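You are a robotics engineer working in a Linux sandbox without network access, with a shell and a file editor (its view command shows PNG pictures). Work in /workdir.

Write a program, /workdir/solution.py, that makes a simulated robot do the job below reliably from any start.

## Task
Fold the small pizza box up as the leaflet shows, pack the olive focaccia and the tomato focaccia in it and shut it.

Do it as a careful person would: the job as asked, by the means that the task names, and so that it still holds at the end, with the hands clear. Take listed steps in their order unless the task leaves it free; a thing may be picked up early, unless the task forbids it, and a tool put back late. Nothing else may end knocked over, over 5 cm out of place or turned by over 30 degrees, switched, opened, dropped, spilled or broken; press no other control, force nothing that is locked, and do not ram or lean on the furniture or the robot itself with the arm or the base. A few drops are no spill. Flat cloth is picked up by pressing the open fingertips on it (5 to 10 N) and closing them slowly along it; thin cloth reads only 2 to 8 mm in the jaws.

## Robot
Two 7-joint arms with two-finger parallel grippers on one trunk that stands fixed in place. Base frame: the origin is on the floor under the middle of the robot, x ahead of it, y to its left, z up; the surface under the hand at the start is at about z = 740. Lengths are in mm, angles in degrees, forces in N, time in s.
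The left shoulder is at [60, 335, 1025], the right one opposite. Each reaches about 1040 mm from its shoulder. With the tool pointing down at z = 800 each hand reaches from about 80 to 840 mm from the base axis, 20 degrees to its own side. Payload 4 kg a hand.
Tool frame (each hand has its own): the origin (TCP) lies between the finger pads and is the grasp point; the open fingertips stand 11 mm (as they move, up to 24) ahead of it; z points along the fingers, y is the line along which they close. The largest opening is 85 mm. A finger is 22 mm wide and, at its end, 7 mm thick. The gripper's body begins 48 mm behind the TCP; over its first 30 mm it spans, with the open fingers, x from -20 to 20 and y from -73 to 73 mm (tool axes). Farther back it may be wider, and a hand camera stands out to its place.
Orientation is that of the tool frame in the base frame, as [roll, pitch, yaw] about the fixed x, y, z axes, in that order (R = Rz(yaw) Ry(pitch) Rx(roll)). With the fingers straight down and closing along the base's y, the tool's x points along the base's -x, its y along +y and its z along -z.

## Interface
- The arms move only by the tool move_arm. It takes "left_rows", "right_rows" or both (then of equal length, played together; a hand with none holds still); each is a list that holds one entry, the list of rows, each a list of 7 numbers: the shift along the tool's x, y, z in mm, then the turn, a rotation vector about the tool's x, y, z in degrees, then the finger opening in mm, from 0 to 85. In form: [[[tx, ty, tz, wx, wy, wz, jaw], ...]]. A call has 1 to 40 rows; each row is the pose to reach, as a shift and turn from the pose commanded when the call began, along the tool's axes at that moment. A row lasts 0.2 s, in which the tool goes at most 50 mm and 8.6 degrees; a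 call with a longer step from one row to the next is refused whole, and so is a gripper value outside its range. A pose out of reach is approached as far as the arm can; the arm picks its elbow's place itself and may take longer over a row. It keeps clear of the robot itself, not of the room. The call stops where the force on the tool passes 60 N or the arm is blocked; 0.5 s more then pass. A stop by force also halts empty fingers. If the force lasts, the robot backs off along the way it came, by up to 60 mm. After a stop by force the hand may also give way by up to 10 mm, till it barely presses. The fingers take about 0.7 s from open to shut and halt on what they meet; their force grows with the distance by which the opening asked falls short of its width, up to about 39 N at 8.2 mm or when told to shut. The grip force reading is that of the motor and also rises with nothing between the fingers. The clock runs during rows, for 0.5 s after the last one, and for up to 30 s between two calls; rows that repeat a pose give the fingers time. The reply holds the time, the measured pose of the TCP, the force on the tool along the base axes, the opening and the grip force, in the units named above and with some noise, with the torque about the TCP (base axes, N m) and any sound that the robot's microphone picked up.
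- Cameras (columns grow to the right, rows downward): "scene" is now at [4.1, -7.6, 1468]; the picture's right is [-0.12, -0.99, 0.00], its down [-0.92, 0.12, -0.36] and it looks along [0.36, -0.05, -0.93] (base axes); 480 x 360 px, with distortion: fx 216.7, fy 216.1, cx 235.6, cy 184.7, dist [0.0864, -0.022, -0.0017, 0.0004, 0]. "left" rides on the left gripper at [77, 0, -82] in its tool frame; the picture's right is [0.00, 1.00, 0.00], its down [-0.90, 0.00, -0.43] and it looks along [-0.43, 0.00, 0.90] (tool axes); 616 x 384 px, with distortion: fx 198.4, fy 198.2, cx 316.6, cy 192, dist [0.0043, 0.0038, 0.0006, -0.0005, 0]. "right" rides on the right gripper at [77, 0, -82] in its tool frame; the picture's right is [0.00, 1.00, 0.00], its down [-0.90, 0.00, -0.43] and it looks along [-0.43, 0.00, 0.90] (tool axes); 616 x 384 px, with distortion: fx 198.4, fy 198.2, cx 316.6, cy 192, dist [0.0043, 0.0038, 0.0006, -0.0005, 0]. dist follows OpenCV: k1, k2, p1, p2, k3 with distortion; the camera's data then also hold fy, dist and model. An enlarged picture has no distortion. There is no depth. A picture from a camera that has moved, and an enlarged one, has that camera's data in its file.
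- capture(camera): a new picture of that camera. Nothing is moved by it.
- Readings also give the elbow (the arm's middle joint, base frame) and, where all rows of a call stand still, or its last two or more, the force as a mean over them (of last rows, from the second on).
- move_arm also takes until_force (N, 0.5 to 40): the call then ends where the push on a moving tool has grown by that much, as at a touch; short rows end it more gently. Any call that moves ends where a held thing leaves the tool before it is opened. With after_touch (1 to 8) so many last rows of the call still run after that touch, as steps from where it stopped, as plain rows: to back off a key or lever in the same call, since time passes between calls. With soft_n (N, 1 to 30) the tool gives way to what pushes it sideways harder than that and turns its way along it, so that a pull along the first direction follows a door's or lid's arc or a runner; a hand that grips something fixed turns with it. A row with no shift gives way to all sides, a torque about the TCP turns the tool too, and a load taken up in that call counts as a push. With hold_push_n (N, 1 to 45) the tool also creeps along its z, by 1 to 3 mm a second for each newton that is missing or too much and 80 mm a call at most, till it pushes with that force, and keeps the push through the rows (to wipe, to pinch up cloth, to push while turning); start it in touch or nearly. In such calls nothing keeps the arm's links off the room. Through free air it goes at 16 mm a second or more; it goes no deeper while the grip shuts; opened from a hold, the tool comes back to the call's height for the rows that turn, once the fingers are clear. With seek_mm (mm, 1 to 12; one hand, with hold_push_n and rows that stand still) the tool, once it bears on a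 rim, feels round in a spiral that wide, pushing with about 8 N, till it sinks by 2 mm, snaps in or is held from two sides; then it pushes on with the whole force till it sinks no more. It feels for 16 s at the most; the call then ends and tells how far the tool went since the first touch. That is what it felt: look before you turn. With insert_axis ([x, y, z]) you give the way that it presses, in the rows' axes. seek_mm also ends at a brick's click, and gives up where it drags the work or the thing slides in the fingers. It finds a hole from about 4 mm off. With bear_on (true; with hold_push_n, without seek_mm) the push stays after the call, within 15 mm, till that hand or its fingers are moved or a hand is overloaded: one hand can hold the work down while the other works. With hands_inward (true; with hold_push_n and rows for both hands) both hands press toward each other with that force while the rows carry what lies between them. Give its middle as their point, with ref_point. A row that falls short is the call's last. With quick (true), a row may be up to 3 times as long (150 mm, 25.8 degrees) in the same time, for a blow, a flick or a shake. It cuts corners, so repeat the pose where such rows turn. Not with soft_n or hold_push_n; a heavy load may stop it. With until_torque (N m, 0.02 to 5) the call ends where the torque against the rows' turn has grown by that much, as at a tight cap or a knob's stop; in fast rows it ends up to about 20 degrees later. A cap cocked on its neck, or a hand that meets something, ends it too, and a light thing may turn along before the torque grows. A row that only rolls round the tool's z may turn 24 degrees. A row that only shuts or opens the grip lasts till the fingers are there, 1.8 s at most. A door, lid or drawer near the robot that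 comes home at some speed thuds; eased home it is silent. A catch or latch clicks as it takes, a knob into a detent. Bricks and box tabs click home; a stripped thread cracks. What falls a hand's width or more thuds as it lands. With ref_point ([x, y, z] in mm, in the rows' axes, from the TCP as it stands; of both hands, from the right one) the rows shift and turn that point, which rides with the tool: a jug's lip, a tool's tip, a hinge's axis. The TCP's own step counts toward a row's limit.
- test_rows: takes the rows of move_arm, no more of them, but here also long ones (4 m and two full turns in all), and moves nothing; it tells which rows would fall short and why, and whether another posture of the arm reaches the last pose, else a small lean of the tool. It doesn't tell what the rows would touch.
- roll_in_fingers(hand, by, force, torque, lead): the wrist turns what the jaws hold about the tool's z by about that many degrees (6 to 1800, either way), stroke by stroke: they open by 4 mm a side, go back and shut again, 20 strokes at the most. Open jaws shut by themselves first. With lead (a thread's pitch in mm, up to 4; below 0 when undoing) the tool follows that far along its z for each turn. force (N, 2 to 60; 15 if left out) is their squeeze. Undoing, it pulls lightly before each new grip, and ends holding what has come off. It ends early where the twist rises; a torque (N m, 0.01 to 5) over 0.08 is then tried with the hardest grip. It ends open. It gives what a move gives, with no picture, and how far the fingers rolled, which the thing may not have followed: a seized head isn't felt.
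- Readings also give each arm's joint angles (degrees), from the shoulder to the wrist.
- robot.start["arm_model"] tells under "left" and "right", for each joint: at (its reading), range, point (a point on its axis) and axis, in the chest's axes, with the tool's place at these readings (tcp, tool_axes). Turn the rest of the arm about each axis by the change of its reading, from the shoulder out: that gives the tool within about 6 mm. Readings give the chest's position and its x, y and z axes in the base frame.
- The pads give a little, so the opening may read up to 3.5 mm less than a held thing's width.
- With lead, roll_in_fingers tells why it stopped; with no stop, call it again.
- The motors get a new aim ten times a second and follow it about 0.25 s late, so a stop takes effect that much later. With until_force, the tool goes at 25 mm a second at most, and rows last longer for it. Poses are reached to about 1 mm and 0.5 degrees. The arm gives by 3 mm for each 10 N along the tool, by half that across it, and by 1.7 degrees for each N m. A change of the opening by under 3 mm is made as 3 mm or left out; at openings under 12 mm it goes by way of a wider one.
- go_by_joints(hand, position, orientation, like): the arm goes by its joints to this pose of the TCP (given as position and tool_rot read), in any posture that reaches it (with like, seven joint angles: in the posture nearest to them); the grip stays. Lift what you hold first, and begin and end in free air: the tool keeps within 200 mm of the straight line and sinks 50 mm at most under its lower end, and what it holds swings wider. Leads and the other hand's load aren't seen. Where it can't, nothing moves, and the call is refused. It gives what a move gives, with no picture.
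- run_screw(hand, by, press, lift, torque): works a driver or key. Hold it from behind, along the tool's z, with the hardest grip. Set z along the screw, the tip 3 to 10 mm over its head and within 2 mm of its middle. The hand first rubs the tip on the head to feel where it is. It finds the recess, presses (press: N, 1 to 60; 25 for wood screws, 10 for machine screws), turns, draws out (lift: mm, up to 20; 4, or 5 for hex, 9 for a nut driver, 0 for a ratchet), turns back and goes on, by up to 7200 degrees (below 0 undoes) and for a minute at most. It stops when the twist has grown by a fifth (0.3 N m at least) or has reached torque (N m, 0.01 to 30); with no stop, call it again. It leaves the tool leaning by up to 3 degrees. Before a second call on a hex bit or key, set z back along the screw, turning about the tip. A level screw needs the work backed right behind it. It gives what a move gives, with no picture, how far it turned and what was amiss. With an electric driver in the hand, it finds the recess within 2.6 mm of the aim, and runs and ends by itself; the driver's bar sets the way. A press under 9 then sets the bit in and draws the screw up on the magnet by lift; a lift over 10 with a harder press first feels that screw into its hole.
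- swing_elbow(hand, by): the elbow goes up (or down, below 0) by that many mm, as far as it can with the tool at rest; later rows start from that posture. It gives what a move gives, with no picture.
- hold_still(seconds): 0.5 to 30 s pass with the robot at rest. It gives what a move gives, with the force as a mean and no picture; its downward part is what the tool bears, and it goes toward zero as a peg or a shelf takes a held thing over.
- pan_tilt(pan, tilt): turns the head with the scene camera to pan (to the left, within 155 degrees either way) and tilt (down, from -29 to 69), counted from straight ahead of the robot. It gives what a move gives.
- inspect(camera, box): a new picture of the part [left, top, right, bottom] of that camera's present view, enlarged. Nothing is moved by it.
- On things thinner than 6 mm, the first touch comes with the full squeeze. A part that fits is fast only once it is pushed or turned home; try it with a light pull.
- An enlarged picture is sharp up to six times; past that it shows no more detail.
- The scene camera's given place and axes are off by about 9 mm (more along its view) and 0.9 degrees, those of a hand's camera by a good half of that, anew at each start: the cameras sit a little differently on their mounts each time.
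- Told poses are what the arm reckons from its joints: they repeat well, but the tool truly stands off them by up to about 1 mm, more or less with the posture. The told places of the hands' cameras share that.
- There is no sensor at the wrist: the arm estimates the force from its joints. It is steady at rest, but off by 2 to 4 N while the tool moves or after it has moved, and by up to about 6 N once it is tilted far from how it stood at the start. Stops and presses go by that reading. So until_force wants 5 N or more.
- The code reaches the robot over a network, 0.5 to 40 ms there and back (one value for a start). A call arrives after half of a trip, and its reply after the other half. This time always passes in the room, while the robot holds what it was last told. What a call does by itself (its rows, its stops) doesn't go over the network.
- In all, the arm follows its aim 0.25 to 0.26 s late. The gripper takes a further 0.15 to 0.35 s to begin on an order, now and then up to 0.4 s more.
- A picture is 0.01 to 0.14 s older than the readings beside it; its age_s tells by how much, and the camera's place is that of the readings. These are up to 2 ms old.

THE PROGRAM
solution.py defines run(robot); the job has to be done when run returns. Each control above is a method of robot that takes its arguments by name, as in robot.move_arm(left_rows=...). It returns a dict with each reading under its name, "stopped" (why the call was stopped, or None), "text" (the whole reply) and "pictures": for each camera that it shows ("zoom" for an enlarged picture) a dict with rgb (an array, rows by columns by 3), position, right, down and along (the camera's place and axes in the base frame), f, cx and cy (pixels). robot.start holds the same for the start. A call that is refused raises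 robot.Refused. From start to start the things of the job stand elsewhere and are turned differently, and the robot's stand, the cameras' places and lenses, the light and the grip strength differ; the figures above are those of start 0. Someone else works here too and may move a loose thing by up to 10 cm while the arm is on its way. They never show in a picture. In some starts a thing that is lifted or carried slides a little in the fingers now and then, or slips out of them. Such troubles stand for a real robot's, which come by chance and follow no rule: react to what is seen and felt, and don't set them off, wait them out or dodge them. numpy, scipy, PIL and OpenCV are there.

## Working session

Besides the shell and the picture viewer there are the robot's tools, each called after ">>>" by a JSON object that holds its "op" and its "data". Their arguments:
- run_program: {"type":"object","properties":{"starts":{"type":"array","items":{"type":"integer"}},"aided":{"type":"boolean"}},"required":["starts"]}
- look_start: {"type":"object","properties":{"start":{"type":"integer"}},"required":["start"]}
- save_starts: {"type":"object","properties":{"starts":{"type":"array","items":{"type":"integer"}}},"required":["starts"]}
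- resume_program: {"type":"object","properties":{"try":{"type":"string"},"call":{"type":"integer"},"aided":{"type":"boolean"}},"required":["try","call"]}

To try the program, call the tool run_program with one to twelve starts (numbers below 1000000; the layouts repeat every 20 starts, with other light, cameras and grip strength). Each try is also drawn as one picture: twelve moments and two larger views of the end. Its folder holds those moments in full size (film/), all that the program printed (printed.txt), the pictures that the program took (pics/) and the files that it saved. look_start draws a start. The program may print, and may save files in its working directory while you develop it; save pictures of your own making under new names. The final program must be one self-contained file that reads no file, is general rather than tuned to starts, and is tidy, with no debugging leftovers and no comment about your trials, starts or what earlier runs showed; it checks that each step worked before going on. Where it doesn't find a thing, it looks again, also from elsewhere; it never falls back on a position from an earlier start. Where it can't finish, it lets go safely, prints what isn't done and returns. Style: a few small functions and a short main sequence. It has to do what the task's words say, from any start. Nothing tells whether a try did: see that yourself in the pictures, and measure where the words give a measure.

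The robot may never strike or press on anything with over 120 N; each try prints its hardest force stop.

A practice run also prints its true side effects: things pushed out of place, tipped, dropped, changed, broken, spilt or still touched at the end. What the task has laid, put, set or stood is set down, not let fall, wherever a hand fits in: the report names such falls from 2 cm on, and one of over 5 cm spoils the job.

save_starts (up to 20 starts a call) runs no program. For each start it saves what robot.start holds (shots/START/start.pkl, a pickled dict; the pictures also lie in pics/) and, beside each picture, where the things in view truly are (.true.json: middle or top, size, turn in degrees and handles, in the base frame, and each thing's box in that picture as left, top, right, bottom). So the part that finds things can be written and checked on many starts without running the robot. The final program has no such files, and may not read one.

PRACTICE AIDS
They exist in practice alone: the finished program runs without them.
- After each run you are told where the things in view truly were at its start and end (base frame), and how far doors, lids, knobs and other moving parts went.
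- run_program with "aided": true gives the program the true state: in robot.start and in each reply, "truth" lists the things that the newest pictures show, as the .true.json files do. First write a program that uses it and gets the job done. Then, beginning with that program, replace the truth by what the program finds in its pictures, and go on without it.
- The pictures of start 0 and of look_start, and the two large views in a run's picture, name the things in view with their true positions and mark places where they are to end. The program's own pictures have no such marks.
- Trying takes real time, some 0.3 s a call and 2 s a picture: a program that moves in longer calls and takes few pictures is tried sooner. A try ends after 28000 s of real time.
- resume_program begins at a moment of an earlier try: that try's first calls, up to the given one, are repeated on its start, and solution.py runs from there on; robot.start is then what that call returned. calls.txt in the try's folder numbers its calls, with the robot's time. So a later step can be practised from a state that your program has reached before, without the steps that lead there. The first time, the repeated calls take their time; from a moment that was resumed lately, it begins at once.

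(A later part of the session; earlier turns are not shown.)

```bash
cd /workdir; cat src/a_geom.py src/b_arms.py
```

```text
"""Fold the small pizza box, pack the two focaccias in it and shut it.

Box frame: origin on the table under the middle of the base, X toward the right side, Y toward the lid.
A waypoint is a pair (tool pose, finger opening).
Folded card springs back by about half, so panels that must stand alone are creased well past square.
"""
import re

import cv2
import numpy as np
from scipy import ndimage
from scipy.optimize import least_squares
from scipy.spatial.transform import Rotation
from scipy.stats import siegelslopes

TABLE = 740.
CARD = 3.
FOCACCIA_HEIGHT = 19.
HANDS = ('left', 'right')
SIDE = {-1: 'left', 1: 'right'}
OTHER = {'left': 'right', 'right': 'left'}
SHOULDER = {'left': np.array([60., 335., 1025.]), 'right': np.array([60., -335., 1025.])}
BASE = np.eye(4)


class Snag(Exception):
    """A step did not go as planned."""


# ---------------------------------------------------------------- geometry

def sin(degrees):
    return np.sin(np.radians(degrees))


def cos(degrees):
    return np.cos(np.radians(degrees))


def unit(vector):
    return np.asarray(vector, float) / np.linalg.norm(vector)


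def spin(axis, degrees):
    return Rotation.from_rotvec(unit(axis) * np.radians(degrees)).as_matrix()


def pose(position, rotation=np.eye(3)):
    matrix = np.eye(4)
    matrix[:3, :3], matrix[:3, 3] = rotation, position
    return matrix


def planar(x, y, yaw, z=0.):
    return pose([x, y, z], spin([0, 0, 1], yaw))


def place_of(frame):
    """The x, y and yaw of a frame that lies flat."""
    return np.array([*frame[:2, 3], np.degrees(np.arctan2(frame[1, 0], frame[0, 0]))])


def apply(frame, points):
    return np.asarray(points, float) @ frame[:3, :3].T + frame[:3, 3]


def carried(places, points):
    """Where the points of a thing lie, for each of an array of its places (x, y, yaw) on the table."""
    x, y, yaw = np.moveaxis(places[..., None, :], -1, 0)
    u, v, z = np.transpose(points)[:3]
    return np.stack([x + u * cos(yaw) - v * sin(yaw), y + u * sin(yaw) + v * cos(yaw), TABLE + z + 0 * x], -1)


def grid(*axes):
    return np.stack(np.meshgrid(*axes), -1).reshape(-1, len(axes))


def mirrored(half):
    return half + [(-x, y) for x, y in reversed(half)]


# Panel: (parent, point of the hinge, direction away from the hinge, outline), as the blank lies flat.
PANELS = {
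    'base': (None, (0, 0), (1, 0), mirrored([(89, -81), (89, 82)])),
    'front wall': ('base', (0, -81), (0, -1), mirrored([(90.5, -81), (90.5, -130)])),
    'wall top': ('front wall', (0, -130), (0, -1), mirrored([(87, -130), (87, -137)])),
    'inner wall': ('wall top', (0, -137), (0, -1), mirrored([(87, -137), (83.5, -185), (66, -188)])),
    'back wall': ('base', (0, 82), (0, 1), mirrored([(90.5, 82), (90.5, 131)])),
    'lid': ('back wall', (0, 131), (0, 1), mirrored([(84.5, 131), (84.5, 284)])),
    'lid flap': ('lid', (0, 284), (0, 1), mirrored([(79.5, 284), (67.5, 324.5)])),
}
PANELS.update({
    f'{side} {name}': (parent.format(side), (s * hinge[0], hinge[1]), (s * away[0], away[1]),
                       [(s * x, y) for x, y in outline])
    for s, side in SIDE.items() for name, parent, hinge, away, outline in (
        ('side', 'base', (89, 0), (1, 0), [(89, -78), (138.5, -78), (138.5, 78.5), (89, 78.5)]),
        ('front ear', '{} side', (0, -78), (0, -1),
         [(92, -78), (136.5, -78), (136.5, -118), (127.5, -137.5), (92, -137.5)]),
        ('back ear', '{} side', (0, 78.5), (0, 1),
         [(92.5, 78.5), (136, 78.5), (136, 114), (126, 134.5), (92.5, 134.5)]),
        ('lid wing', 'lid', (84.5, 0), (1, 0),
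         [(84.5, 137), (91, 138), (98.5, 142), (109.5, 153), (117.5, 165), (125.3, 182), (125.3, 261), (84.5, 277)]))})


def slabs(box, folds):
    """The corners of both faces of every panel, for a box frame and the angles of its creases."""
    frames, corners = {None: box}, []
    for name, (parent, hinge, away, outline) in PANELS.items():
        pivot = np.array([*hinge, CARD / 2])
        frames[name] = frames[parent] @ pose(pivot, spin([away[1], -away[0], 0], folds.get(name, 0))) @ pose(-pivot)
        corners.append(apply(frames[name], [[(x, y, z) for x, y in outline] for z in (0, CARD)]))
    return corners


def lid_point(wall, lid, along, inward=0.):
    """A point of the lid in the box frame, for the angles of the back wall and the lid."""
    slope = wall + lid
    return np.array([0, 82 + 49 * cos(wall) + along * cos(slope) - inward * sin(slope),
                     CARD / 2 + 49 * sin(wall) + along * sin(slope) + inward * cos(slope)])


# ---------------------------------------------------------------- moving

DOWN = np.diag([1., -1., -1.])
# The camera's bearing is kept within a full turn from this one, so that the wrist never winds past its stop.
LEAST_BEARING = {'left': -220., 'right': -140.}
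CLEAR_HEIGHT = TABLE + 140


def lean(toward, degrees, camera):
    """A tool rotation: fingers down, the wrist leaning toward one (x, y) direction, the camera toward another."""
    z = -unit([*toward, 0]) * sin(degrees) - [0, 0, cos(degrees)]
    x = unit([*camera, 0] - z * (z[:2] @ camera))
    return np.column_stack([x, np.cross(z, x), z])


def tip(jaw):
    """How far the fingertips stand ahead of the TCP."""
    return np.sqrt(57 ** 2 - (jaw / 2 - 5.5) ** 2) - 32.7


def tips_at(frame, rotation, jaw, point, offset=(0, 0)):
    """The waypoint that puts the middle of the fingertips, offset along the tool's x and y, at a point of a frame."""
    return frame @ pose(point - rotation @ [*offset, tip(jaw)], rotation), jaw


def pad_at(frame, rotation, jaw, point, toward):
    """The waypoint that puts the end of the pad that lies toward an (x, y) direction at a point of a frame."""
    return tips_at(frame, rotation, jaw, point, (0, np.sign(rotation[:2, 1] @ toward) * jaw / 2))


def shifted(waypoint, shift):
    return pose(shift) @ waypoint[0], waypoint[1]


def with_jaw(waypoint, jaw):
    return waypoint[0], jaw


def to_coordinates(hand, tool):
    """Position, tilt from straight down (a rotation vector) and the camera's bearing, in mm and degrees."""
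    axis = np.cross([0, 0, -1], tool[:3, 2])
    tilt = axis / max(np.linalg.norm(axis), 1e-9) * np.degrees(np.arctan2(np.linalg.norm(axis), -tool[2, 2]))
    x, y, _ = Rotation.from_rotvec(-tilt, degrees=True).apply(tool[:3, 0].copy())
    least = LEAST_BEARING[hand]
    return np.array([*tool[:3, 3], *tilt[:2], (np.degrees(np.arctan2(y, x)) - least) % 360 + least])


def from_coordinates(values):
    tilt = Rotation.from_rotvec([*values[3:5], 0], degrees=True).as_matrix()
    return pose(values[:3], tilt @ spin([0, 0, 1], values[5]) @ DOWN)


def step_between(start, end):
    """The shift and the turn that lead from one tool pose to another, in the axes of the first."""
    change = np.linalg.inv(start) @ end
    return change[:3, 3], Rotation.from_matrix(change[:3, :3]).as_rotvec(degrees=True)


class Arms:
    """Both arms, moved along waypoints."""

    def __init__(self, robot):
        self.robot, self.state = robot, robot.start
        self.goal = {hand: (self.tool(hand), min(85., self.opening(hand))) for hand in HANDS}

    def tool(self, hand):
        rotation = Rotation.from_euler('xyz', self.state[f'{hand}_tool_rot'], degrees=True)
        return pose(self.state[f'{hand}_position'], rotation.as_matrix())

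    def force(self, hand):
        return np.array(self.state[f'{hand}_contact_force'])

    def opening(self, hand):
        return float(self.state[f'{hand}_opening'])

    def lifted(self, hand, height=CLEAR_HEIGHT):
        return shifted(self.goal[hand], [0, 0, max(0, height - self.goal[hand][0][2, 3])])

    def wait(self, seconds):
        self.state = self.robot.hold_still(seconds=seconds)

    def unwind(self):
        """Roll both wrists away from their stops, and bring round an arm whose shoulder is bent backward."""
        models = self.robot.start['arm_model']
        turns = {hand: -np.sign(models[hand]['at'][6] * self.tool(hand)[:3, 2] @ models[hand]['axis'][6]) for hand in HANDS}
        self.send([{hand: (self.goal[hand][0] @ planar(0, 0, turns[hand] * angle), 85) for hand in HANDS}
                   for angle in range(20, 121, 20)])
        for hand in HANDS:
            if models[hand]['at'][1] < 0:
                position = SHOULDER[hand] + [360, 0, 75]
                self.state = self.robot.go_by_joints(hand=hand, position=position.tolist(), orientation=[180, 0, 0],
                                                     like=[0, 15, 0, 85, 0, 80, 0])
                self.goal[hand] = self.tool(hand), 85

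    def divide(self, ways, step, turn):
        """Cut the waypoints of the hands into rows of at most step mm and turn degrees, played together."""
        rows, last = [], dict(self.goal)
        for index in range(max(map(len, ways.values()))):
            ends = {hand: way[min(index, len(way) - 1)] for hand, way in ways.items()}
            spans = {hand: (to_coordinates(hand, last[hand][0]), to_coordinates(hand, ends[hand][0])) for hand in ways}
            count = int(np.ceil(max(max(np.linalg.norm((b - a)[:3]) / step, np.linalg.norm((b - a)[3:]) / turn, .1)
                                    for a, b in spans.values()) - 1e-6))
            rows += [{hand: (from_coordinates(a + (b - a) * k / count), ends[hand][1]) for hand, (a, b) in spans.items()}
                     for k in range(1, count + 1)]
            last = ends
        return rows

    def send(self, rows, **options):
        """Play as many rows as fit into one call; returns their number."""
        steps = {hand: [] for hand in rows[0]}
        for row in rows[:40]:
            moves = {hand: step_between(self.goal[hand][0], tool) for hand, (tool, _) in row.items()}
            if max(np.linalg.norm(turn) for _, turn in moves.values()) > 160:
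                break
            for hand, (shift, turn) in moves.items():
                steps[hand].append([float(value) for value in (*shift, *turn, row[hand][1])])
        self.state = self.robot.move_arm(**{f'{hand}_rows': [rows] for hand, rows in steps.items()}, **options)
        count = min(map(len, steps.values()))
        self.goal.update(rows[count - 1])
        return count

    def go(self, ways, step=45., turn=8., **options):
        """Move the hands along their waypoints. With until_force, tells whether a touch ended the move."""
        rows = self.divide(ways, step, turn)
        while rows:
            count = self.send(rows, **options)
            stop, short = self.state['stopped'], re.search(r'.*short by.*', self.state['text'])
            if not stop and not short:
                rows = rows[count:]
                continue
            meant = dict(self.goal)
            self.goal.update({hand: (self.tool(hand), meant[hand][1]) for hand in (HANDS if stop else ways)})
            if stop and 'held thing left' in stop:
                rest = rows[int(re.search(r'row (\d+)', stop)[1]) - 1:]
                rows = self.divide({hand: [row.get(hand, meant[hand]) for row in rest] for hand in HANDS}, step, turn)
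            elif stop and 'changed by as much' in stop:
                return True
            else:
                raise Snag(stop or short[0])
        return False

    def move(self, hand, way, **options):
        return self.go({hand: way}, **options)

    def press(self, hand, hold, force, bias=(0, 0, 0)):
        """Press on the card at hold(height), using the give of the arm; returns how far the fingers carried it."""
        def sunk(depth):
            to_shoulder = unit((SHOULDER[hand] - hold(5)[0][:3, 3]) * [1, 1, 0])
            return shifted(hold(5), to_shoulder * depth / 4 - [0, 0, depth])

        self.move(hand, [hold(8), sunk(10)], step=7)
        depth = np.clip(10 * force / max(self.force(hand)[2], 8), 6, 28)
        self.move(hand, [shifted(sunk(depth), bias)], step=5)
        return (self.tool(hand) - hold(5)[0])[:3, 3] * [1, 1, 0]
```

```bash
cd /workdir; cat src/c_vision.py src/d_plan.py src/e_job.py
```

```text
# ---------------------------------------------------------------- seeing

CELL = 4.
MAP_CORNER, MAP_SHAPE = np.array([-100., -600.]), (330, 380)


def map_points(z):
    """The base-frame points of the table map, at height z."""
    x, y = np.indices(MAP_SHAPE) * CELL + MAP_CORNER[:, None, None]
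    return np.dstack([x, y, np.full_like(x, z)])


def fill(shape, polygons):
    """A mask of the convex hulls of point sets given as (column, row)."""
    mask = np.zeros(shape, np.uint8)
    for points in polygons:
        cv2.fillConvexPoly(mask, cv2.convexHull(np.int32(np.round(points.reshape(-1, 2) * 16))), 1, shift=4)
    return mask


def sample(image, pixels):
    return ndimage.map_coordinates(image, [pixels[..., 1], pixels[..., 0]], order=1)


class View:
    """A picture, with its colours measured against the white of the table."""

    def __init__(self, picture, mount=BASE):
        self.told = pose(picture['position'], np.column_stack([picture[k] for k in ('right', 'down', 'along')]))
        self.frame = self.told @ mount
        self.lens = np.array([[picture['f'], 0, picture['cx']], [0, picture.get('fy', picture['f']), picture['cy']],
                              [0, 0, 1]])
        rgb = cv2.undistort(np.asarray(picture['rgb']), self.lens, np.array(picture.get('dist', [0.] * 5)))
        rgb = cv2.GaussianBlur(rgb.astype(np.float32), (0, 0), .7) + 2
        rgb /= np.median(rgb[rgb[..., 2] >= np.percentile(rgb[..., 2], 80)], axis=0)
        self.light = rgb[..., 0]
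        self.brown = np.log(rgb[..., 0] / rgb[..., 2])
        self.red = np.log(rgb[..., 0] / rgb[..., 1])
        self.clear = ndimage.minimum_filter(self.light, 3) > .22
        # +1 on card, -1 on the bare table, 0 where a finger or something dark is in the way.
        self.card = np.clip(self.brown / .15 - 1.4, -1, 1) * self.clear

    def project(self, points, frame=None):
        seen = apply(np.linalg.inv(self.frame if frame is None else frame), points) @ self.lens.T
        return seen[..., :2] / np.maximum(seen[..., 2:], 1)

    def silhouette(self, corners):
        return fill(self.card.shape, [self.project(slab) for slab in corners])

    def shadow(self, points):
        """Where points appear on the table, in cells of the table map as (column, row)."""
        eye = self.frame[:3, 3]
        on_table = eye + (points - eye) * (eye[2] - TABLE) / (eye[2] - points[..., 2:])
        return ((on_table[..., :2] - MAP_CORNER) / CELL)[..., ::-1]

    def on_map(self, image, z=TABLE):
        return sample(image.astype(np.float32), self.project(map_points(z)))


def search_box(views, box, folds, reach, turns):
    """The place within reach of box, turned by one of turns, where its silhouette covers the most card."""
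    maps = [view.on_map(view.card * (view.brown < .62)) for view in views]
    shifts = np.hypot(*(np.indices(MAP_SHAPE) - np.array(MAP_SHAPE)[:, None, None] // 2)) * CELL
    found = []
    for turn in turns:
        corners, score = slabs(box @ planar(0, 0, turn), folds), 0
        for view, card in zip(views, maps):
            inside = fill(MAP_SHAPE, [view.shadow(slab) for slab in corners])
            pattern = 2. * inside - cv2.dilate(inside, np.ones((13, 13)))
            score = score + cv2.filter2D(card, -1, pattern, borderType=cv2.BORDER_CONSTANT)
        cell = np.unravel_index(np.argmax(np.where(shifts <= reach, score, -np.inf)), MAP_SHAPE)
        found.append((score[cell], turn, *((cell - np.array(MAP_SHAPE) // 2) * CELL)))
    _, turn, dx, dy = max(found)
    return pose([dx, dy, 0]) @ box @ planar(0, 0, turn)


def outline_points(view, corners):
    """Points on the edges of the silhouette, with the outward direction in the picture at each."""
    points, normals = [], []
    for slab in corners:
        middle = view.project(slab.mean(axis=(0, 1)))
        for start, end in zip(slab.swapaxes(0, 1), np.roll(slab, -1, 1).swapaxes(0, 1)):
            count = int(np.linalg.norm(end[0] - start[0]) / 6)
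            first, last = view.project([start[0], end[0]])
            normal = unit((last - first)[::-1] * [1, -1] + 1e-9)
            normal *= np.sign(normal @ (first - middle))
            face = np.argmax(view.project((start + end) / 2) @ normal)
            points += list(np.linspace(start[face], end[face], count + 2)[1:-1])
            normals += [normal] * count
    points, normals = np.array(points), np.array(normals)
    ahead = view.project(points)[:, None] + normals[:, None] * np.array([2.5, 4, 6])[:, None]
    free = sample(view.silhouette(corners), ahead).max(axis=1) == 0
    return points[free], normals[free]


def find_edges(view, corners, reach):
    """Outline points, their normals and the pixels within reach where the card really ends."""
    points, normals = outline_points(view, corners)
    offsets = np.arange(-reach - 3, reach + 3.1, .5)
    lines = view.project(points)[:, None] + normals[:, None] * offsets[:, None]
    brown = sample(np.minimum(view.brown, .45), lines)
    drop = -ndimage.gaussian_filter1d(brown, 2, order=1)
    rows, peak = np.arange(len(points)), 6 + np.argmax(drop[:, 6:-6], axis=1)
    before, at, after = (drop[rows, peak + k] for k in (-1, 0, 1))
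    exact = offsets[peak] + .25 * (before - after) / np.minimum(before - 2 * at + after, -1e-6)
    clear = sample(view.clear.astype(np.float32), lines)
    good = ((brown[rows, peak - 6] > .28) & (brown[rows, peak + 6] < .2) & (at >= np.maximum(before, after))
            & (clear[rows, peak - 6] * clear[rows, peak + 6] > .99))
    return points[good], normals[good], (view.project(points) + normals * exact[:, None])[good]


def nudge(values):
    return pose(values[:3], Rotation.from_rotvec(values[3:], degrees=True).as_matrix())


def fit_box(views, box, folds, cameras=()):
    """Refine the box frame on its edges; returns it with the share of its outline that agrees.

    cameras lists groups of views taken by one camera, whose seat on its mount is then fitted as well.
    """
    for reach in (12, 6, 3):
        edges = [find_edges(view, slabs(box, folds), reach) for view in views]

        def frames(values):
            seats = {view: nudge(seat) for seat, group in zip(values[3:].reshape(-1, 6), cameras) for view in group}
            return [view.told @ seats[view] if view in seats else view.frame for view in views]

        def misses(values):
            moved = box @ planar(*values[:3]) @ np.linalg.inv(box)
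            gaps = [np.sum((view.project(apply(moved, points), frame) - pixels) * normals, axis=1)
                    for view, frame, (points, normals, pixels) in zip(views, frames(values), edges)]
            return np.concatenate([*gaps, values[:3] / 100, (values[3:].reshape(-1, 2, 3) * [[.15], [1]]).ravel()])

        fit = least_squares(misses, np.zeros(3 + 6 * len(cameras)), loss='cauchy', f_scale=reach / 4)
        box = box @ planar(*fit.x[:3])
        for view, frame in zip(views, frames(fit.x)):
            view.frame = frame
    return box, np.sum(abs(fit.fun) < 1.5) / sum(len(outline_points(view, slabs(box, folds))[0]) for view in views)


def read_fold(views, box, folds, name, angles):
    """The one of angles at which the named crease makes the silhouette fit the pictures best."""
    def score(angle):
        corners = slabs(box, {**folds, name: angle})
        return sum(np.sum(view.card * view.silhouette(corners)) for view in views) - abs(angle - folds.get(name, 0)) / 4
    return max(angles, key=score)


def patches(mask, smallest, largest):
    """The cells of each connected patch of a mask whose size lies between the limits."""
    labels, count = ndimage.label(mask)
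    sizes = np.bincount(labels.ravel(), minlength=count + 1)
    return [labels == k for k in range(1, count + 1) if smallest <= sizes[k] <= largest]


def find_table_edge(view):
    """A frame on the near edge of the table, its x pointing onto the table."""
    white = view.on_map(view.clear & (view.brown < .2) & (view.light > .55)) > .5
    white = ndimage.binary_opening(white, np.ones((10, 1)))
    x, y = map_points(TABLE)[:, 0, 0], map_points(TABLE)[0, :, 1]
    first = x[np.argmax(white & (x > 150)[:, None], axis=0)]
    usable = (first > 160) & (first < 420) & (y > -450) & (y < 550)
    slope, offset = siegelslopes(first[usable], y[usable])
    return planar(offset, 0, -np.degrees(np.arctan(slope)), TABLE)


def depth_on_table(edge, points):
    return apply(np.linalg.inv(edge), points)[..., 0]


# Spots on the leaflet, across from its middle and up from its lower edge: on the drawings, and between them.
DRAWN = [(-175, 62), (-140, 62), (-65, 55), (10, 55), (-28, 80), (-28, 30), (100, 28), (100, 72), (150, 28), (150, 72),
         (-165, 130), (-65, 130), (40, 145), (135, 145), (-165, 215), (-130, 240), (-65, 215), (70, 245)]
PLAIN = [(-100, 60), (45, 55), (74, 55), (178, 28), (178, 72), (-157, 5), (-28, 3), (125, 2), (-100, 125), (0, 125),
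         (-60, 92), (10, 92), (125, 98), (-100, 205), (0, 205), (-180, 175)]


def find_leaflet(view, edge):
    """The frame at the middle of the lower edge of the leaflet, which leans back by 27 degrees, or None."""
    places = grid(np.arange(160, 600, 8) + edge[0, 3], np.arange(-700, 900, 8), np.arange(-123, -56, 3))
    ink = np.clip(view.brown, 0, .6) * ndimage.gaussian_filter(view.light > .15, 1, output=float)
    drawn, plain = (sample(ink, view.project(carried(places, [(u, w * sin(27), w * cos(27)) for u, w in spots]))).mean(-1)
                    for spots in (DRAWN, PLAIN))
    best = np.argmax(drawn - 1.5 * plain)
    return planar(*places[best], TABLE) if drawn[best] - 1.5 * plain[best] > .17 else None


def find_focaccias(view, top, around, reach):
    """Frames (Y lengthwise) of the focaccias near a point whose tops lie at that height, the reddest last."""
    steps = np.arange(-reach, reach, 1.5)
    points = np.dstack(np.broadcast_arrays(around[0] + steps[:, None], around[1] + steps, top))
    brown, light, red = (sample(image, view.project(points)) for image in (view.brown, view.light, view.red))
    crust = ndimage.binary_opening(ndimage.binary_fill_holes((brown > .68) & (light > .5)), np.ones((5, 5)))
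    found = []
    for patch in sorted(patches(crust, 1400, 3800), key=lambda patch: np.percentile(red[patch], 95)):
        middle, size, turn = cv2.minAreaRect(np.float32(points[patch][:, :2]))
        if 36 < min(size) < 70 and 92 < max(size) < 135:
            found.append(planar(*middle, turn if size[0] < size[1] else turn + 90, top))
    return found


# ---------------------------------------------------------------- making room

ARM_REACH = 735.
# Balls that cover a hand and its camera, as (x, y, z, radius) in the tool frame.
HAND_BALLS = np.array([(77, -28, -82, 24), (77, 28, -82, 24), (0, -38, -65, 32), (0, 38, -65, 32), (0, 0, -130, 50),
                       (0, 0, -210, 50), (0, 0, -310, 50)], float)


def footprint(folds):
    """Points round the outside of the box."""
    corners = np.concatenate([slab[0] for slab in slabs(BASE, folds)])
    hull = cv2.convexHull(np.float32(corners[:, :2]))[:, 0]
    return np.array([(x, y, 0) for start, end in zip(hull, np.roll(hull, -1, 0))
                     for x, y in np.linspace(start, end, 2 + int(np.linalg.norm(end - start) / 30))[1:]])


class Room:
    """What stands round the box: the table's edge, the leaflet and anything else that is not white."""

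    def __init__(self, view, edge, leaflet, corners):
        self.edge, self.leaflet = edge, leaflet
        own = cv2.dilate(fill(MAP_SHAPE, [view.shadow(slab) for slab in corners]), np.ones((5, 5)))
        clutter = (view.on_map(view.card) > .3) & (own == 0) & (depth_on_table(edge, map_points(TABLE)) > 20)
        self.distance = CELL * ndimage.distance_transform_edt(~ndimage.binary_opening(clutter, np.ones((5, 5))))

    def clearance(self, points):
        cells = ((points[..., :2] - MAP_CORNER) / CELL)[..., ::-1]
        gap = np.hypot(sample(self.distance, cells), 3 * np.maximum(points[..., 2] - TABLE - 30, 0))
        if self.leaflet is None:
            return gap
        x, y, z = np.moveaxis(apply(np.linalg.inv(self.leaflet), points), -1, 0)
        beyond = np.stack([abs(x) - 210, np.maximum(z * sin(27) - y * cos(27), y - 193), z - 265])
        return np.minimum(gap, np.linalg.norm(np.maximum(beyond, 0), axis=0) + np.minimum(beyond.max(axis=0), 0))

    def margins(self, places, folds, poses, supports):
        """The spare room, in mm, of the box, the hands at their poses, the arms' reach and the points to be borne."""
        spare = [self.clearance(carried(places, footprint(folds))),
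                 depth_on_table(self.edge, carried(places, supports))]
        for hand, (tool, jaw) in poses:
            balls = np.vstack([[(0, side * jaw / 2, tip(jaw) - 15, 17) for side in (-1, 1)], HAND_BALLS])
            centres = carried(places, apply(tool, balls[:, :3]))
            spare += [self.clearance(centres) - balls[:, 3], centres[..., 0] - balls[:, 3] - 95,
                      2 * (ARM_REACH - np.linalg.norm(centres[:, -1:] - SHOULDER[hand], axis=-1))]
        return np.array([part.min(axis=-1) for part in spare])

    def discomfort(self, places, *work):
        return np.sum(np.maximum(30 - self.margins(places, *work), 0) ** 3, axis=0) / 100 + abs(places[:, 2] + 90)

    def best_place(self, box, *work):
        """The place (x, y, yaw) of the box that leaves the hands most room for the work."""
        places = grid(np.arange(340, 580, 8), np.arange(0, 360, 8), np.arange(-102, -77, 4))
        travel = np.linalg.norm(places[:, :2] - box[:2, 3], axis=1)
        return places[np.argmin(self.discomfort(places, *work) + travel / 20)]

    def next_place(self, box, folds, goal):
        """The end of the next straight stroke on a way to the goal that keeps clear of everything."""
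        start = place_of(box)
        start[2] = (start[2] - goal[2] + 180) % 360 + goal[2] - 180
        shifts = np.arange(-120, 121, 20)
        vias = np.vstack([goal, grid(shifts + (start[0] + goal[0]) / 2, shifts + (start[1] + goal[1]) / 2,
                                     np.linspace(start[2], goal[2], 5))])
        ways = np.concatenate([np.linspace(start + 0 * vias, vias, 9), np.linspace(vias, goal + 0 * vias, 9)[1:]])
        lengths = np.linalg.norm(np.diff(ways, axis=0) * [1, 1, 4], axis=-1)
        spare = np.minimum(self.clearance(carried(ways[1:], footprint(folds))).min(axis=-1),
                           depth_on_table(self.edge, carried(ways[1:], [(0, 0, 0)]))[..., 0] - 60)
        via = vias[np.argmin(np.sum(lengths * (1 + (np.maximum(22 - spare, 0) / 6) ** 2), axis=0) + 60 * np.any(vias != goal, axis=1))]
        return start + (via - start) / max(1, abs(via[2] - start[2]) / 36)


def side_work():
    """The outermost hand poses of folding the sides, the ears and the front wall, and the points to be borne."""
    poses = [('right', tips_at(BASE, lean([0, -1], 5, [-1, 0]), 50, [0, -170, 0])),
             ('right', tips_at(BASE, lean([0, -1], 33, [-1, 0]), 85, [0, -45, 60]))]
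    for s, hand in SIDE.items():
        poses += [(hand, tips_at(BASE, lean([s, 0], degrees, camera), jaw, [s * x, y, z]))
                  for degrees, camera, jaw, x, y, z in ((5, [0, 1], 50, 122, 0, 0), (24, [0, 1], 50, 45, 0, 15),
                                                        (3, [s, 0], 0, 128, 112, 18), (3, [s, 0], 0, 128, -112, 18))]
    return poses, [(0, -190, 0)]


def lid_work():
    """The same for folding and shutting the lid."""
    poses = [('left', tips_at(BASE, lean([0, 1], 5, [-1, 0]), 50, [0, 309, 0])),
             ('left', tips_at(BASE, lean([-1, 0], 15, [-1, 0]), 80, [-10, 284, 14])),
             ('right', tips_at(BASE, lean([0, -1], 6, [0, -1]), 30, [0, -114, 85]))]
    for s, hand in SIDE.items():
        poses += [(hand, tips_at(BASE, lean([s, 0], degrees, camera), jaw, [s * x, 222, z]))
                  for degrees, camera, jaw, x, z in ((5, [0, 1], 50, 109, 0), (24, [0, 1], 50, 45, 15),
                                                     (22, [s, 0], 70, 10, 0))]
    return poses, [(0, -75, 0)]


# ---------------------------------------------------------------- finding and placing the box

class Job:
    """The robot, with what it knows of the box and of the room round it."""

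    def __init__(self, robot):
        self.robot, self.arms = robot, Arms(robot)
        self.mounts = dict.fromkeys(('scene', *HANDS), BASE)
        self.box, self.folds, self.room = None, {}, None

    def view(self, camera):
        return View(self.robot.capture(camera=camera)['pictures'][camera], self.mounts[camera])

    def views_from_above(self, ahead=False):
        """Both hand cameras look straight down on the box, turned toward each other or ahead."""
        ways = {}
        for s, hand in SIDE.items():
            camera = np.array([1, 0] if ahead else [0, s])
            spot = apply(self.box, [0, 70, 223]) + [0, -s * 110, 0] - np.array([*camera, 0]) * 35
            ways[hand] = [self.arms.lifted(hand)] + [(pose(spot, lean(-camera, 25, camera)), 85)] * 2
        self.arms.go(ways)
        return [self.view(hand) for hand in HANDS]

    def look(self, meant={}):
        """Find the box again and read the creases that were meant to reach the given angles."""
        self.folds.update(meant)
        for ahead in (False, True, False):
            views = self.views_from_above(ahead)
            self.box = search_box(views, self.box, self.folds, 130, range(-24, 25, 6))
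            for _ in range(2):
                self.box, share = fit_box(views, self.box, self.folds)
                for name in meant:
                    self.folds[name] = read_fold(views, self.box, self.folds, name, range(0, 125, 2))
            if share > .4:
                return
        raise Snag('the box is not seen clearly')

    def hold_down(self, helper, hold, force, worker, start, bias=(0, 0, 0)):
        """Bring the worker to start(25) while the helper presses the card on the table."""
        self.arms.go({hand: [self.arms.lifted(hand), at(120), at(25)] for hand, at in ((worker, start), (helper, hold))})
        self.box = pose(self.arms.press(helper, hold, force, self.box[:3, :3] @ bias)) @ self.box


def find_blank(job):
    """Find the flat blank, and measure on it how the three cameras sit on their mounts."""
    job.arms.unwind()
    for pan in (8, -15, 30):
        job.robot.pan_tilt(pan=pan, tilt=60)
        job.box = search_box([job.view('scene')], planar(500, 0, 0, TABLE), {}, 450, range(-180, 180, 5))
        cameras = [*zip(job.views_from_above(ahead=True), job.views_from_above()), [job.view('scene')]]
        views = [view for group in cameras for view in group]
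        job.box = search_box(views[:4], job.box, {}, 130, range(-6, 7, 3))
        job.box, share = fit_box(views, job.box, {}, cameras)
        if share > .5:
            job.mounts = {name: np.linalg.inv(view.told) @ view.frame for name, (view, *_) in zip((*HANDS, 'scene'), cameras)}
            return
    raise Snag('the flat box is not found')


def survey(job):
    """Map what stands round the box."""
    view = job.view('scene')
    edge = find_table_edge(view)
    leaflet = find_leaflet(view, edge)
    if leaflet is None:
        job.views_from_above(ahead=True)
        leaflet = find_leaflet(job.view('scene'), edge)
    job.room = Room(view, edge, leaflet, slabs(job.box, job.folds))


def change_to(job, place):
    change = place - place_of(job.box)
    return np.array([*change[:2], (change[2] + 180) % 360 - 180])


def drag_blank(job, place):
    """Slide the flat blank under a fingertip of each hand; it lags behind them, most of all in turning."""
    start, change = place_of(job.box), change_to(job, place) * [1.12, 1.12, 1.4]

    def tips(s, share, z):
        spot = [0, 20, z] + spin([0, 0, 1], -start[2] - change[2] / 2) @ [0, -s * 114, 0]
        return tips_at(BASE, lean([0, -s], 12, [0, s]), 0, apply(planar(*start + change * share, TABLE), spot))

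    for step, stops in ((45, [(0, 100), (0, 20)]), (7, [(0, 8), (0, -1)]),
                        (14, [(share, -1) for share in np.linspace(0, 1, 7)[1:]] + [(1, 20)])):
        job.arms.go({hand: [tips(s, *stop) for stop in stops] for s, hand in SIDE.items()}, step=step)
    job.box = planar(*place, TABLE)


def carry_tray(job, place):
    """Slide the box by its locked front wall."""
    def tips(box, z, jaw):
        return tips_at(box, lean([0, -1], 0, [-1, 0]), jaw, [0, -77.5, z])

    start, job.box = job.box, planar(*place, TABLE)
    job.arms.move('right', [tips(start, 130, 40), tips(start, 25, 40)])
    job.arms.move('right', [with_jaw(tips(start, 25, 9), 0)] * 4)
    job.arms.move('right', [with_jaw(tips(job.box, 26, 9), 0)] * 2, step=20, turn=4)
    job.arms.move('right', [with_jaw(tips(job.box, 26, 9), 40)] * 4 + [tips(job.box, 130, 40)])


def make_room(job, work, shift):
    """Move the box to where the hands have room for the coming work."""
    survey(job)
    for _ in range(10):
        goal = job.room.best_place(job.box, job.folds, *work)
        here, there = job.room.discomfort(np.array([place_of(job.box), goal]), job.folds, *work)
        if here < 1.15 * there + 10 or np.all(abs(change_to(job, goal)) < [6, 6, 3]):
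            return
        shift(job, job.room.next_place(job.box, job.folds, goal))
        job.look()
    raise Snag('the box does not go to a free place')
```

```bash
cd /workdir; cat src/f_fold.py src/g_pack.py
```

```text
# ---------------------------------------------------------------- folding

def holder(job, toward, degrees, camera, jaw, x, y):
    return lambda z: tips_at(job.box, lean(toward, degrees, camera), jaw, [x, y, z])


def crease(job, name, hand, hold, width, top, middle, pause=0):
    """Lift a flat panel by its edge with one finger pad and bend it over to top degrees, or flat beyond 130."""
    arms, now = job.arms, job.folds.get(name, 0)
    _, pivot, away, _ = PANELS[name]
    hinge = planar(*np.add(pivot, middle), np.degrees(np.arctan2(away[1], away[0])))
    outside, radius = width * cos(now) + 9, .68 * width

    def pad(x, z, degrees=5):
        return pad_at(job.box @ hinge, lean([1, 0], degrees, [0, away[0] or 1]), 50, [x, 0, z], [1, 0])

    def edge(angle, bite, drop):
        return pad(width * cos(angle) - bite, width * sin(angle) - drop)

    def face(angle):
        return pad(radius * cos(angle + 6), 1.5 + radius * sin(angle + 6), np.interp(angle, [90, 135], [8, 24]))

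    job.hold_down(OTHER[hand], hold, 35, hand, lambda z: pad(outside, z), [3 * away[0], 3 * away[1], 0])
    if now < 12:
        arms.move(hand, [pad(outside, 6), pad(outside, -3.5)], step=7)
        arms.move(hand, [edge(0, 14, 3.5)], step=5)
        arms.move(hand, [edge(angle, 14, 3.5) for angle in range(4, 45, 4)])
    arms.move(hand, [pad(outside - 1, 22), pad(outside - 1, 2)], step=12)
    arms.move(hand, [pad(outside - 16, 2)] + [edge(angle, 8, width * .29) for angle in range(26, 67, 8) if angle > now]
              + [face(angle) for angle in np.linspace(85, min(top, 138), 6)], step=7)
    if top > 130:
        arms.move(hand, [pad(-radius, 16, 24), pad(-radius, np.interp(top, [147, 172], [0, -4]), 24)], step=3)
    if pause:
        arms.wait(pause)
    arms.move(hand, [face(min(top, 130)), pad(0, radius, 10), pad(27, radius, 5), pad(28, 75, 5)], step=14)


def fold_side(job, s):
    name = f'{SIDE[s]} side'
    crease(job, name, SIDE[s], holder(job, [-s, 0], 22, [-s, 0], 70, 5 * s, 0), 49.5, 147, (0, 0))
    job.look({name: 82})
    return job.folds[name] >= 70


def fold_ears(job, s):
    """Sweep both ears of a side in with the shut fingertips."""
    arms, hand = job.arms, SIDE[s]
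    ears = {end: f'{hand} {name} ear' for end, name in ((-1, 'front'), (1, 'back'))}

    def tips(end, angle, z=18, radius=42):
        return tips_at(job.box, lean([s, 0], 3, [s, 0]), 0,
                       [s * (91 - radius * sin(angle)), end * (78 + radius * cos(angle)), z])

    job.hold_down(OTHER[hand], holder(job, [-s, 0], 25, [-s, 0], 16, -25 * s, 0), 15, hand,
                  lambda z: tips(-1, -47, max(z, 80), 50))
    for end in ears:
        arms.move(hand, [tips(end, -47, 80, 50), tips(end, -47, 22, 50)], step=25)
        arms.move(hand, [tips(end, angle) for angle in (-20, 0, 25, 50, 75, 100, 126)], step=10)
        arms.move(hand, [tips(end, angle) for angle in (100, 70, 45, 25)] + [tips(end, 25, 80)], step=18)
    job.look({f'{hand} side': 78, **dict.fromkeys(ears.values(), 75)})
    return min(job.folds[name] for name in ears.values()) > 45


def front_pad(job, y, z, degrees=5, jaw=50):
    """The outer pad of the right hand, y from the hinge of the front wall."""
    return pad_at(job.box, lean([0, -1], degrees, [-1, 0]), jaw, [0, y - 81, z], [0, -1])


def curl_front(job):
    """Break the creases of the wall top and the inner wall, so that they will roll over the ears."""
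    for step, way in ((7, [(-114, 6), (-114, -3.5)]), (5, [(-90, -3.5)]), (4, [(-88, 12), (-82, 24), (-77, 31)]),
                      (12, [(-112, 24), (-112, 0)]), (6, [(-98, 0), (-93, 6), (-87, 14), (-80, 25), (-70, 34)]),
                      (6, [(-59, 40), (-46, 42), (-37, 40)]), (6, [(-62, 25), (-70, 11)]), (5, [(-38, 11)]),
                      (5, [(-28, 11)]), (14, [(-55, 14), (-80, 15, 15)])):
        job.arms.move('right', [front_pad(job, *stop) for stop in way], step=step)


def raise_front(job):
    """Push the front wall up with the outer pad, until the inner finger hangs over the inner wall."""
    def pad(angle):
        return front_pad(job, np.interp(angle, [0, 45, 88], [9, 5, -4]) - 56 * cos(angle + 6),
                         56 * sin(angle + 6) - np.interp(angle, [0, 88], [4, 11]),
                         np.interp(angle, [0, 88], [15, 33]), 85)

    job.arms.move('right', [front_pad(job, y, z, 15, 85) for y, z in ((-80, 15), (-68, 2), (-62, 1))], step=8)
    job.arms.move('right', [pad(0)], step=5)
    for angles in ((5, 10, 15, 20, 28, 36, 44), (52, 60, 68, 76, 82, 88)):
        job.arms.move('right', [pad(angle) for angle in angles], step=8)


def lock_front(job):
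    """Close the fingers on the double wall, which drives the tabs of the inner wall into their slots."""
    def pinch(z, degrees, gap, jaw):
        y = min(0, (52 - z) * np.tan(np.radians(degrees))) - 1.5
        return with_jaw(front_pad(job, y, z, degrees, gap), jaw)

    for stop in ((-3, 46, 33, 44), (-9, 42, 18, 40), (-9, 35, 8, 34), (-7, 28, 0, 30)):
        job.arms.move('right', [front_pad(job, *stop)] * 2, step=6)
    for stop in ((22, -12, 30, 30), (22, -12, 22, 22), (22, -12, 16, 10), (22, -6, 13, 5), (22, 0, 9, 0), (22, 5, 9, 0),
                 (22, 0, 9, 0), (12, 0, 9, 0)):
        job.arms.move('right', [pinch(*stop)] * 3, step=6)
    job.arms.move('right', [pinch(12, 0, 9, 30)] * 3 + [pinch(80, 0, 30, 30)], step=20)


def seat_front(job):
    top = holder(job, [0, -1], 0, [-1, 0], 0, 0, -77.5)
    job.arms.move('right', [top(75)] * 3 + [top(60)], step=15)
    job.arms.move('right', [top(36)], step=6)
    job.arms.move('right', [top(60)], step=12)


def fold_front(job):
    job.hold_down('left', holder(job, [0, 1], 15, [0, 1], 50, 0, 40), 35, 'right',
                  lambda z: front_pad(job, -114, z), (0, -3, 0))
    curl_front(job)
    raise_front(job)
    lock_front(job)
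    seat_front(job)
    job.folds.update({'wall top': 90, 'inner wall': 90, 'left front ear': 90, 'right front ear': 90})
    job.look({'front wall': 90, 'left side': 90, 'right side': 90})
    return job.folds['front wall'] >= 82


def tuck_back_ear(job, s):
    """Crease a back ear past square, so that the back wall cannot catch on it."""
    def tips(angle, z=22):
        return tips_at(job.box, lean([s, 0], 3, [0, 1]), 0, [s * (89 - 42 * sin(angle)), 78 + 42 * cos(angle), z])

    job.hold_down(OTHER[SIDE[s]], holder(job, [-s, 0], 25, [-s, 0], 16, -25 * s, -5), 15, SIDE[s], lambda z: tips(40, z))
    job.arms.move(SIDE[s], [tips(angle) for angle in range(45, 151, 15)], step=10)
    job.arms.wait(1.5)
    job.arms.move(SIDE[s], [tips(angle) for angle in (125, 100, 75, 55)] + [tips(50, 90)], step=18)
    job.folds[f'{SIDE[s]} back ear'] = 95
    job.look()
    return True


def fold_wing(job, s):
    name = f'{SIDE[s]} lid wing'
    crease(job, name, SIDE[s], holder(job, [-s, 0], 22, [-s, 0], 70, -10 * s, 222), 40.8, 172, (0, 222), pause=3)
    job.look({name: 100})
    return job.folds[name] >= 92


def fold_flap(job):
    """Crease the flap only a little: its spring is what keeps the lid shut."""
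    crease(job, 'lid flap', 'left', holder(job, [.6, -1], 30, [-1, 0], 40, 10, 175), 40.5, 115, (0, 0))
    job.look({'lid flap': 58})
    return job.folds['lid flap'] >= 40


def raise_back(job):
    """Pinch the flap and swing the lid up by it, until the back wall stands upright."""
    arms = job.arms

    def tips(angle, jaw=0, height=14):
        tilt = .4 * angle - 3
        point = lid_point(angle, min(angle / 4, 12), 153) + [-10, -height * sin(tilt), height * cos(tilt)]
        return tips_at(job.box, spin([1, 0, 0], tilt) @ lean([-1, 0], 15, [-1, 0]), jaw, point)

    job.hold_down('right', holder(job, [.35, -1], 22, [1, 0], 16, 5, 22), 30, 'left', lambda z: tips(0, 80, z - 3))
    arms.move('left', [tips(0)] * 5)
    for angles in (range(5, 41, 5), range(45, 91, 5)):
        arms.move('left', [tips(angle) for angle in angles])
    arms.wait(5)
    arms.move('left', [tips(angle) for angle in range(85, 49, -5)])
    arms.move('left', [with_jaw(tips(50), 60)] * 4 + [tips(50, 60, 70)])
    job.look({'back wall': 42, 'lid': 10, 'lid flap': 44})
    return job.folds['back wall'] >= 25


# ---------------------------------------------------------------- packing and shutting

BOARD_TOP = TABLE + 9
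GRIP_HEIGHT = 7.


def over_focaccia(frame, z, jaw):
    """The right hand across a focaccia, its fingertips at height z, its camera turned ahead."""
    along = frame[:2, 1] * np.sign(frame[:2, 1] @ [cos(20), sin(20)])
    return with_jaw(tips_at(BASE, lean([1, 0], 0, along), 44, [*frame[:2, 3], z]), jaw)


def in_box(job, frame):
    return np.all(abs(apply(np.linalg.inv(job.box), frame[:3, 3])[:2]) < 75)


def nearest(frames, point):
    if not frames:
        raise Snag('the focaccia is not where it was seen')
    return min(frames, key=lambda frame: np.linalg.norm(frame[:2, 3] - point[:2]))


def loose_focaccias(job):
    """The focaccias outside the box, the olive one first."""
    top = BOARD_TOP + FOCACCIA_HEIGHT
    found = [frame for frame in find_focaccias(job.view('scene'), top, apply(job.box, [150, 50, 0]), 420)
             if not in_box(job, frame) and depth_on_table(job.room.edge, frame[:3, 3]) > 0]
    around = np.mean([frame[:3, 3] for frame in found], axis=0) if found else apply(job.box, [300, 70, 0])
    spot = [around[0] - 35, around[1], TABLE + 200]
    job.arms.move('right', [job.arms.lifted('right')] + [(pose(spot, lean([-1, 0], 25, [1, 0])), 85)] * 2)
    return [frame for frame in find_focaccias(job.view('right'), top, around, 220) if not in_box(job, frame)]


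def pick(job, frame):
    """Take a focaccia by its sides, with a squeeze too light to dent it."""
    arms = job.arms
    for _ in range(4):
        arms.move('right', [over_focaccia(frame, TABLE + 75, 66)] * 2)
        seen, frame = frame, nearest(find_focaccias(job.view('right'), frame[2, 3], frame[:3, 3], 160), frame[:3, 3])
        if np.linalg.norm(seen[:2, 3] - frame[:2, 3]) < 6:
            break
    arms.move('right', [over_focaccia(frame, TABLE + 45, 66), over_focaccia(frame, BOARD_TOP + GRIP_HEIGHT, 66)], step=10)
    arms.move('right', [over_focaccia(frame, BOARD_TOP + GRIP_HEIGHT, 42)] * 5)
    arms.move('right', [over_focaccia(frame, TABLE + 45, 42)], step=10)


def place(job, x):
    """Lay the held focaccia lengthwise in the box, x from its middle."""
    arms = job.arms

    def tips(x, z, jaw=42):
        return with_jaw(tips_at(job.box, lean([1, 0], 0, [0, 1]), 44, [x, 3, z]), jaw)

    arms.move('right', [tips(150, 45), tips(150, 68), tips(x, 68), tips(x, 68)], step=20, turn=6)
    tool = arms.tool('right')
    held = nearest(find_focaccias(job.view('right'), TABLE + 68 + FOCACCIA_HEIGHT - GRIP_HEIGHT, tool[:3, 3], 90), tool[:3, 3])
    arms.move('right', [tips(x, 20)], step=15)
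    arms.move('right', [tips(x, CARD + GRIP_HEIGHT + .5)], step=5)
    arms.move('right', [tips(x, CARD + GRIP_HEIGHT + .5, 52)] * 4 + [tips(x, 100, 52)], step=20)


def pack(job, x):
    loose = loose_focaccias(job)
    if not loose:
        raise Snag('no focaccia is found')
    pick(job, loose[0])
    place(job, x)
    job.look()
    packed = find_focaccias(job.view('right'), TABLE + CARD + FOCACCIA_HEIGHT, job.box[:3, 3], 110)
    return any(np.linalg.norm(frame[:2, 3] - apply(job.box, [x, 3, 0])[:2]) < 25 for frame in packed)


def back_finger(job, point, degrees):
    """The open left hand behind the lid, the pad of its far finger at a point."""
    return pad_at(job.box, lean([0, 1], degrees, [-1, 0]), 85, point, [0, 1])


def lower_lid(job):
    """Push the lid over from behind, until its wings are inside the sides and the fingers straddle the back wall."""
    arms, wall, lid = job.arms, job.folds['back wall'], job.folds['lid']

    def near_finger(point, degrees):
        rotation = lean([0, 1], degrees, [-1, 0])
        return tips_at(job.box, rotation, 85, point, (0, -49.5 * np.sign(rotation[1, 1])))

    def behind(wall, lid, degrees, gap=6, above=-18):
        return near_finger(lid_point(wall, lid, 153) + [0, gap, above], degrees)

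    def on_wall(z):
        return tips_at(job.box, lean([1, 0], 60, [-1, 0]), 0, [68, -77.5, 49 + z], (-11, 0))

    arms.go({'right': [arms.lifted('right'), on_wall(90), on_wall(25)],
             'left': [arms.lifted('left', TABLE + 260), behind(wall, lid, -12, 45, 80)]})
    job.box = pose(arms.press('right', on_wall, 20)) @ job.box
    arms.move('left', [behind(wall, lid, 0, 45)])
    arms.move('left', [behind(wall, lid, 0), behind(58, 12, 3), behind(70, 17, 8), behind(80, 22, 12)], step=15)
    for wall, lid, degrees in ((84, 32, 16), (85, 42, 20), (85, 52, 22), (85, 60, 24)):
        arms.move('left', [near_finger(lid_point(wall, lid, 132, -2), degrees)], step=10)
        if arms.force('left')[2] > 12:
            raise Snag('a wing of the lid sits on a side')
    arms.move('left', [near_finger(lid_point(85, 62, 76, -2), 33), back_finger(job, [0, 97, 40], 33),
                       back_finger(job, [0, 82, 40], 32)], step=10)
    arms.move('right', [on_wall(20), shifted(on_wall(40), job.box[:3, 1] * -50),
                        tips_at(job.box, lean([1, 0], 10, [-1, 0]), 30, [60, -150, 90])], step=25)


def tuck_flap(job):
    """Push the flap in behind the front wall while the left hand bears the lid down, then press the lid home."""
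    arms = job.arms

    def pusher(y, z):
        return tips_at(job.box, lean([0, -1], 6, [0, -1]), 30, [0, y, z], (-11, 0))

    arms.move('right', [pusher(-125, 85)], step=25)
    arms.move('right', [pusher(-100, 84), pusher(-88, 78), pusher(-78, 70), pusher(-68, 63), pusher(-56, 59)], step=6)
    for degrees, y in ((27, -60), (22, -63), (17, -66), (12, -68), (7, -69)):
        arms.go({'left': [back_finger(job, [0, 82, 40], degrees)], 'right': [pusher(y, 59)]}, turn=2.5)
    arms.move('right', [pusher(-90, 62), pusher(-90, 110)], step=15)
    arms.go({'left': [back_finger(job, [0, 90, 40], 20), back_finger(job, [0, 100, 140], 20)],
             'right': [pusher(-35, 110), pusher(-35, 70)]}, step=20)
    arms.move('right', [pusher(-35, 42)], step=5)
    arms.move('right', [pusher(-35, 120)], step=10)


def shut(job):
    lower_lid(job)
    tuck_flap(job)
    job.folds.update({'left lid wing': 90, 'right lid wing': 90, 'lid flap': 88})
    job.look({'back wall': 90, 'lid': 90})
    return job.folds['back wall'] + job.folds['lid'] >= 172


# ---------------------------------------------------------------- the job

def insist(job, step, *arguments, tries=3):
    """Repeat a step until its own check passes."""
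    for _ in range(tries):
        try:
            if step(job, *arguments):
                return
        except Snag as snag:
            print(f'{step.__name__}: {snag}')
            job.look()
    raise Snag(f'{step.__name__} did not work')


def run(robot):
    job = Job(robot)
    try:
        find_blank(job)
        make_room(job, side_work(), drag_blank)
        for step, *arguments in ((fold_side, 1), (fold_side, -1), (fold_ears, 1), (fold_ears, -1), (fold_front,)):
            insist(job, step, *arguments)
        make_room(job, lid_work(), carry_tray)
        for step, *arguments in ((tuck_back_ear, 1), (tuck_back_ear, -1), (fold_wing, 1), (fold_wing, -1), (fold_flap,),
                                 (raise_back,), (pack, -34), (pack, 34), (shut,)):
            insist(job, step, *arguments)
    except (Snag, robot.Refused) as snag:
        print(f'Not done: {snag}')
```

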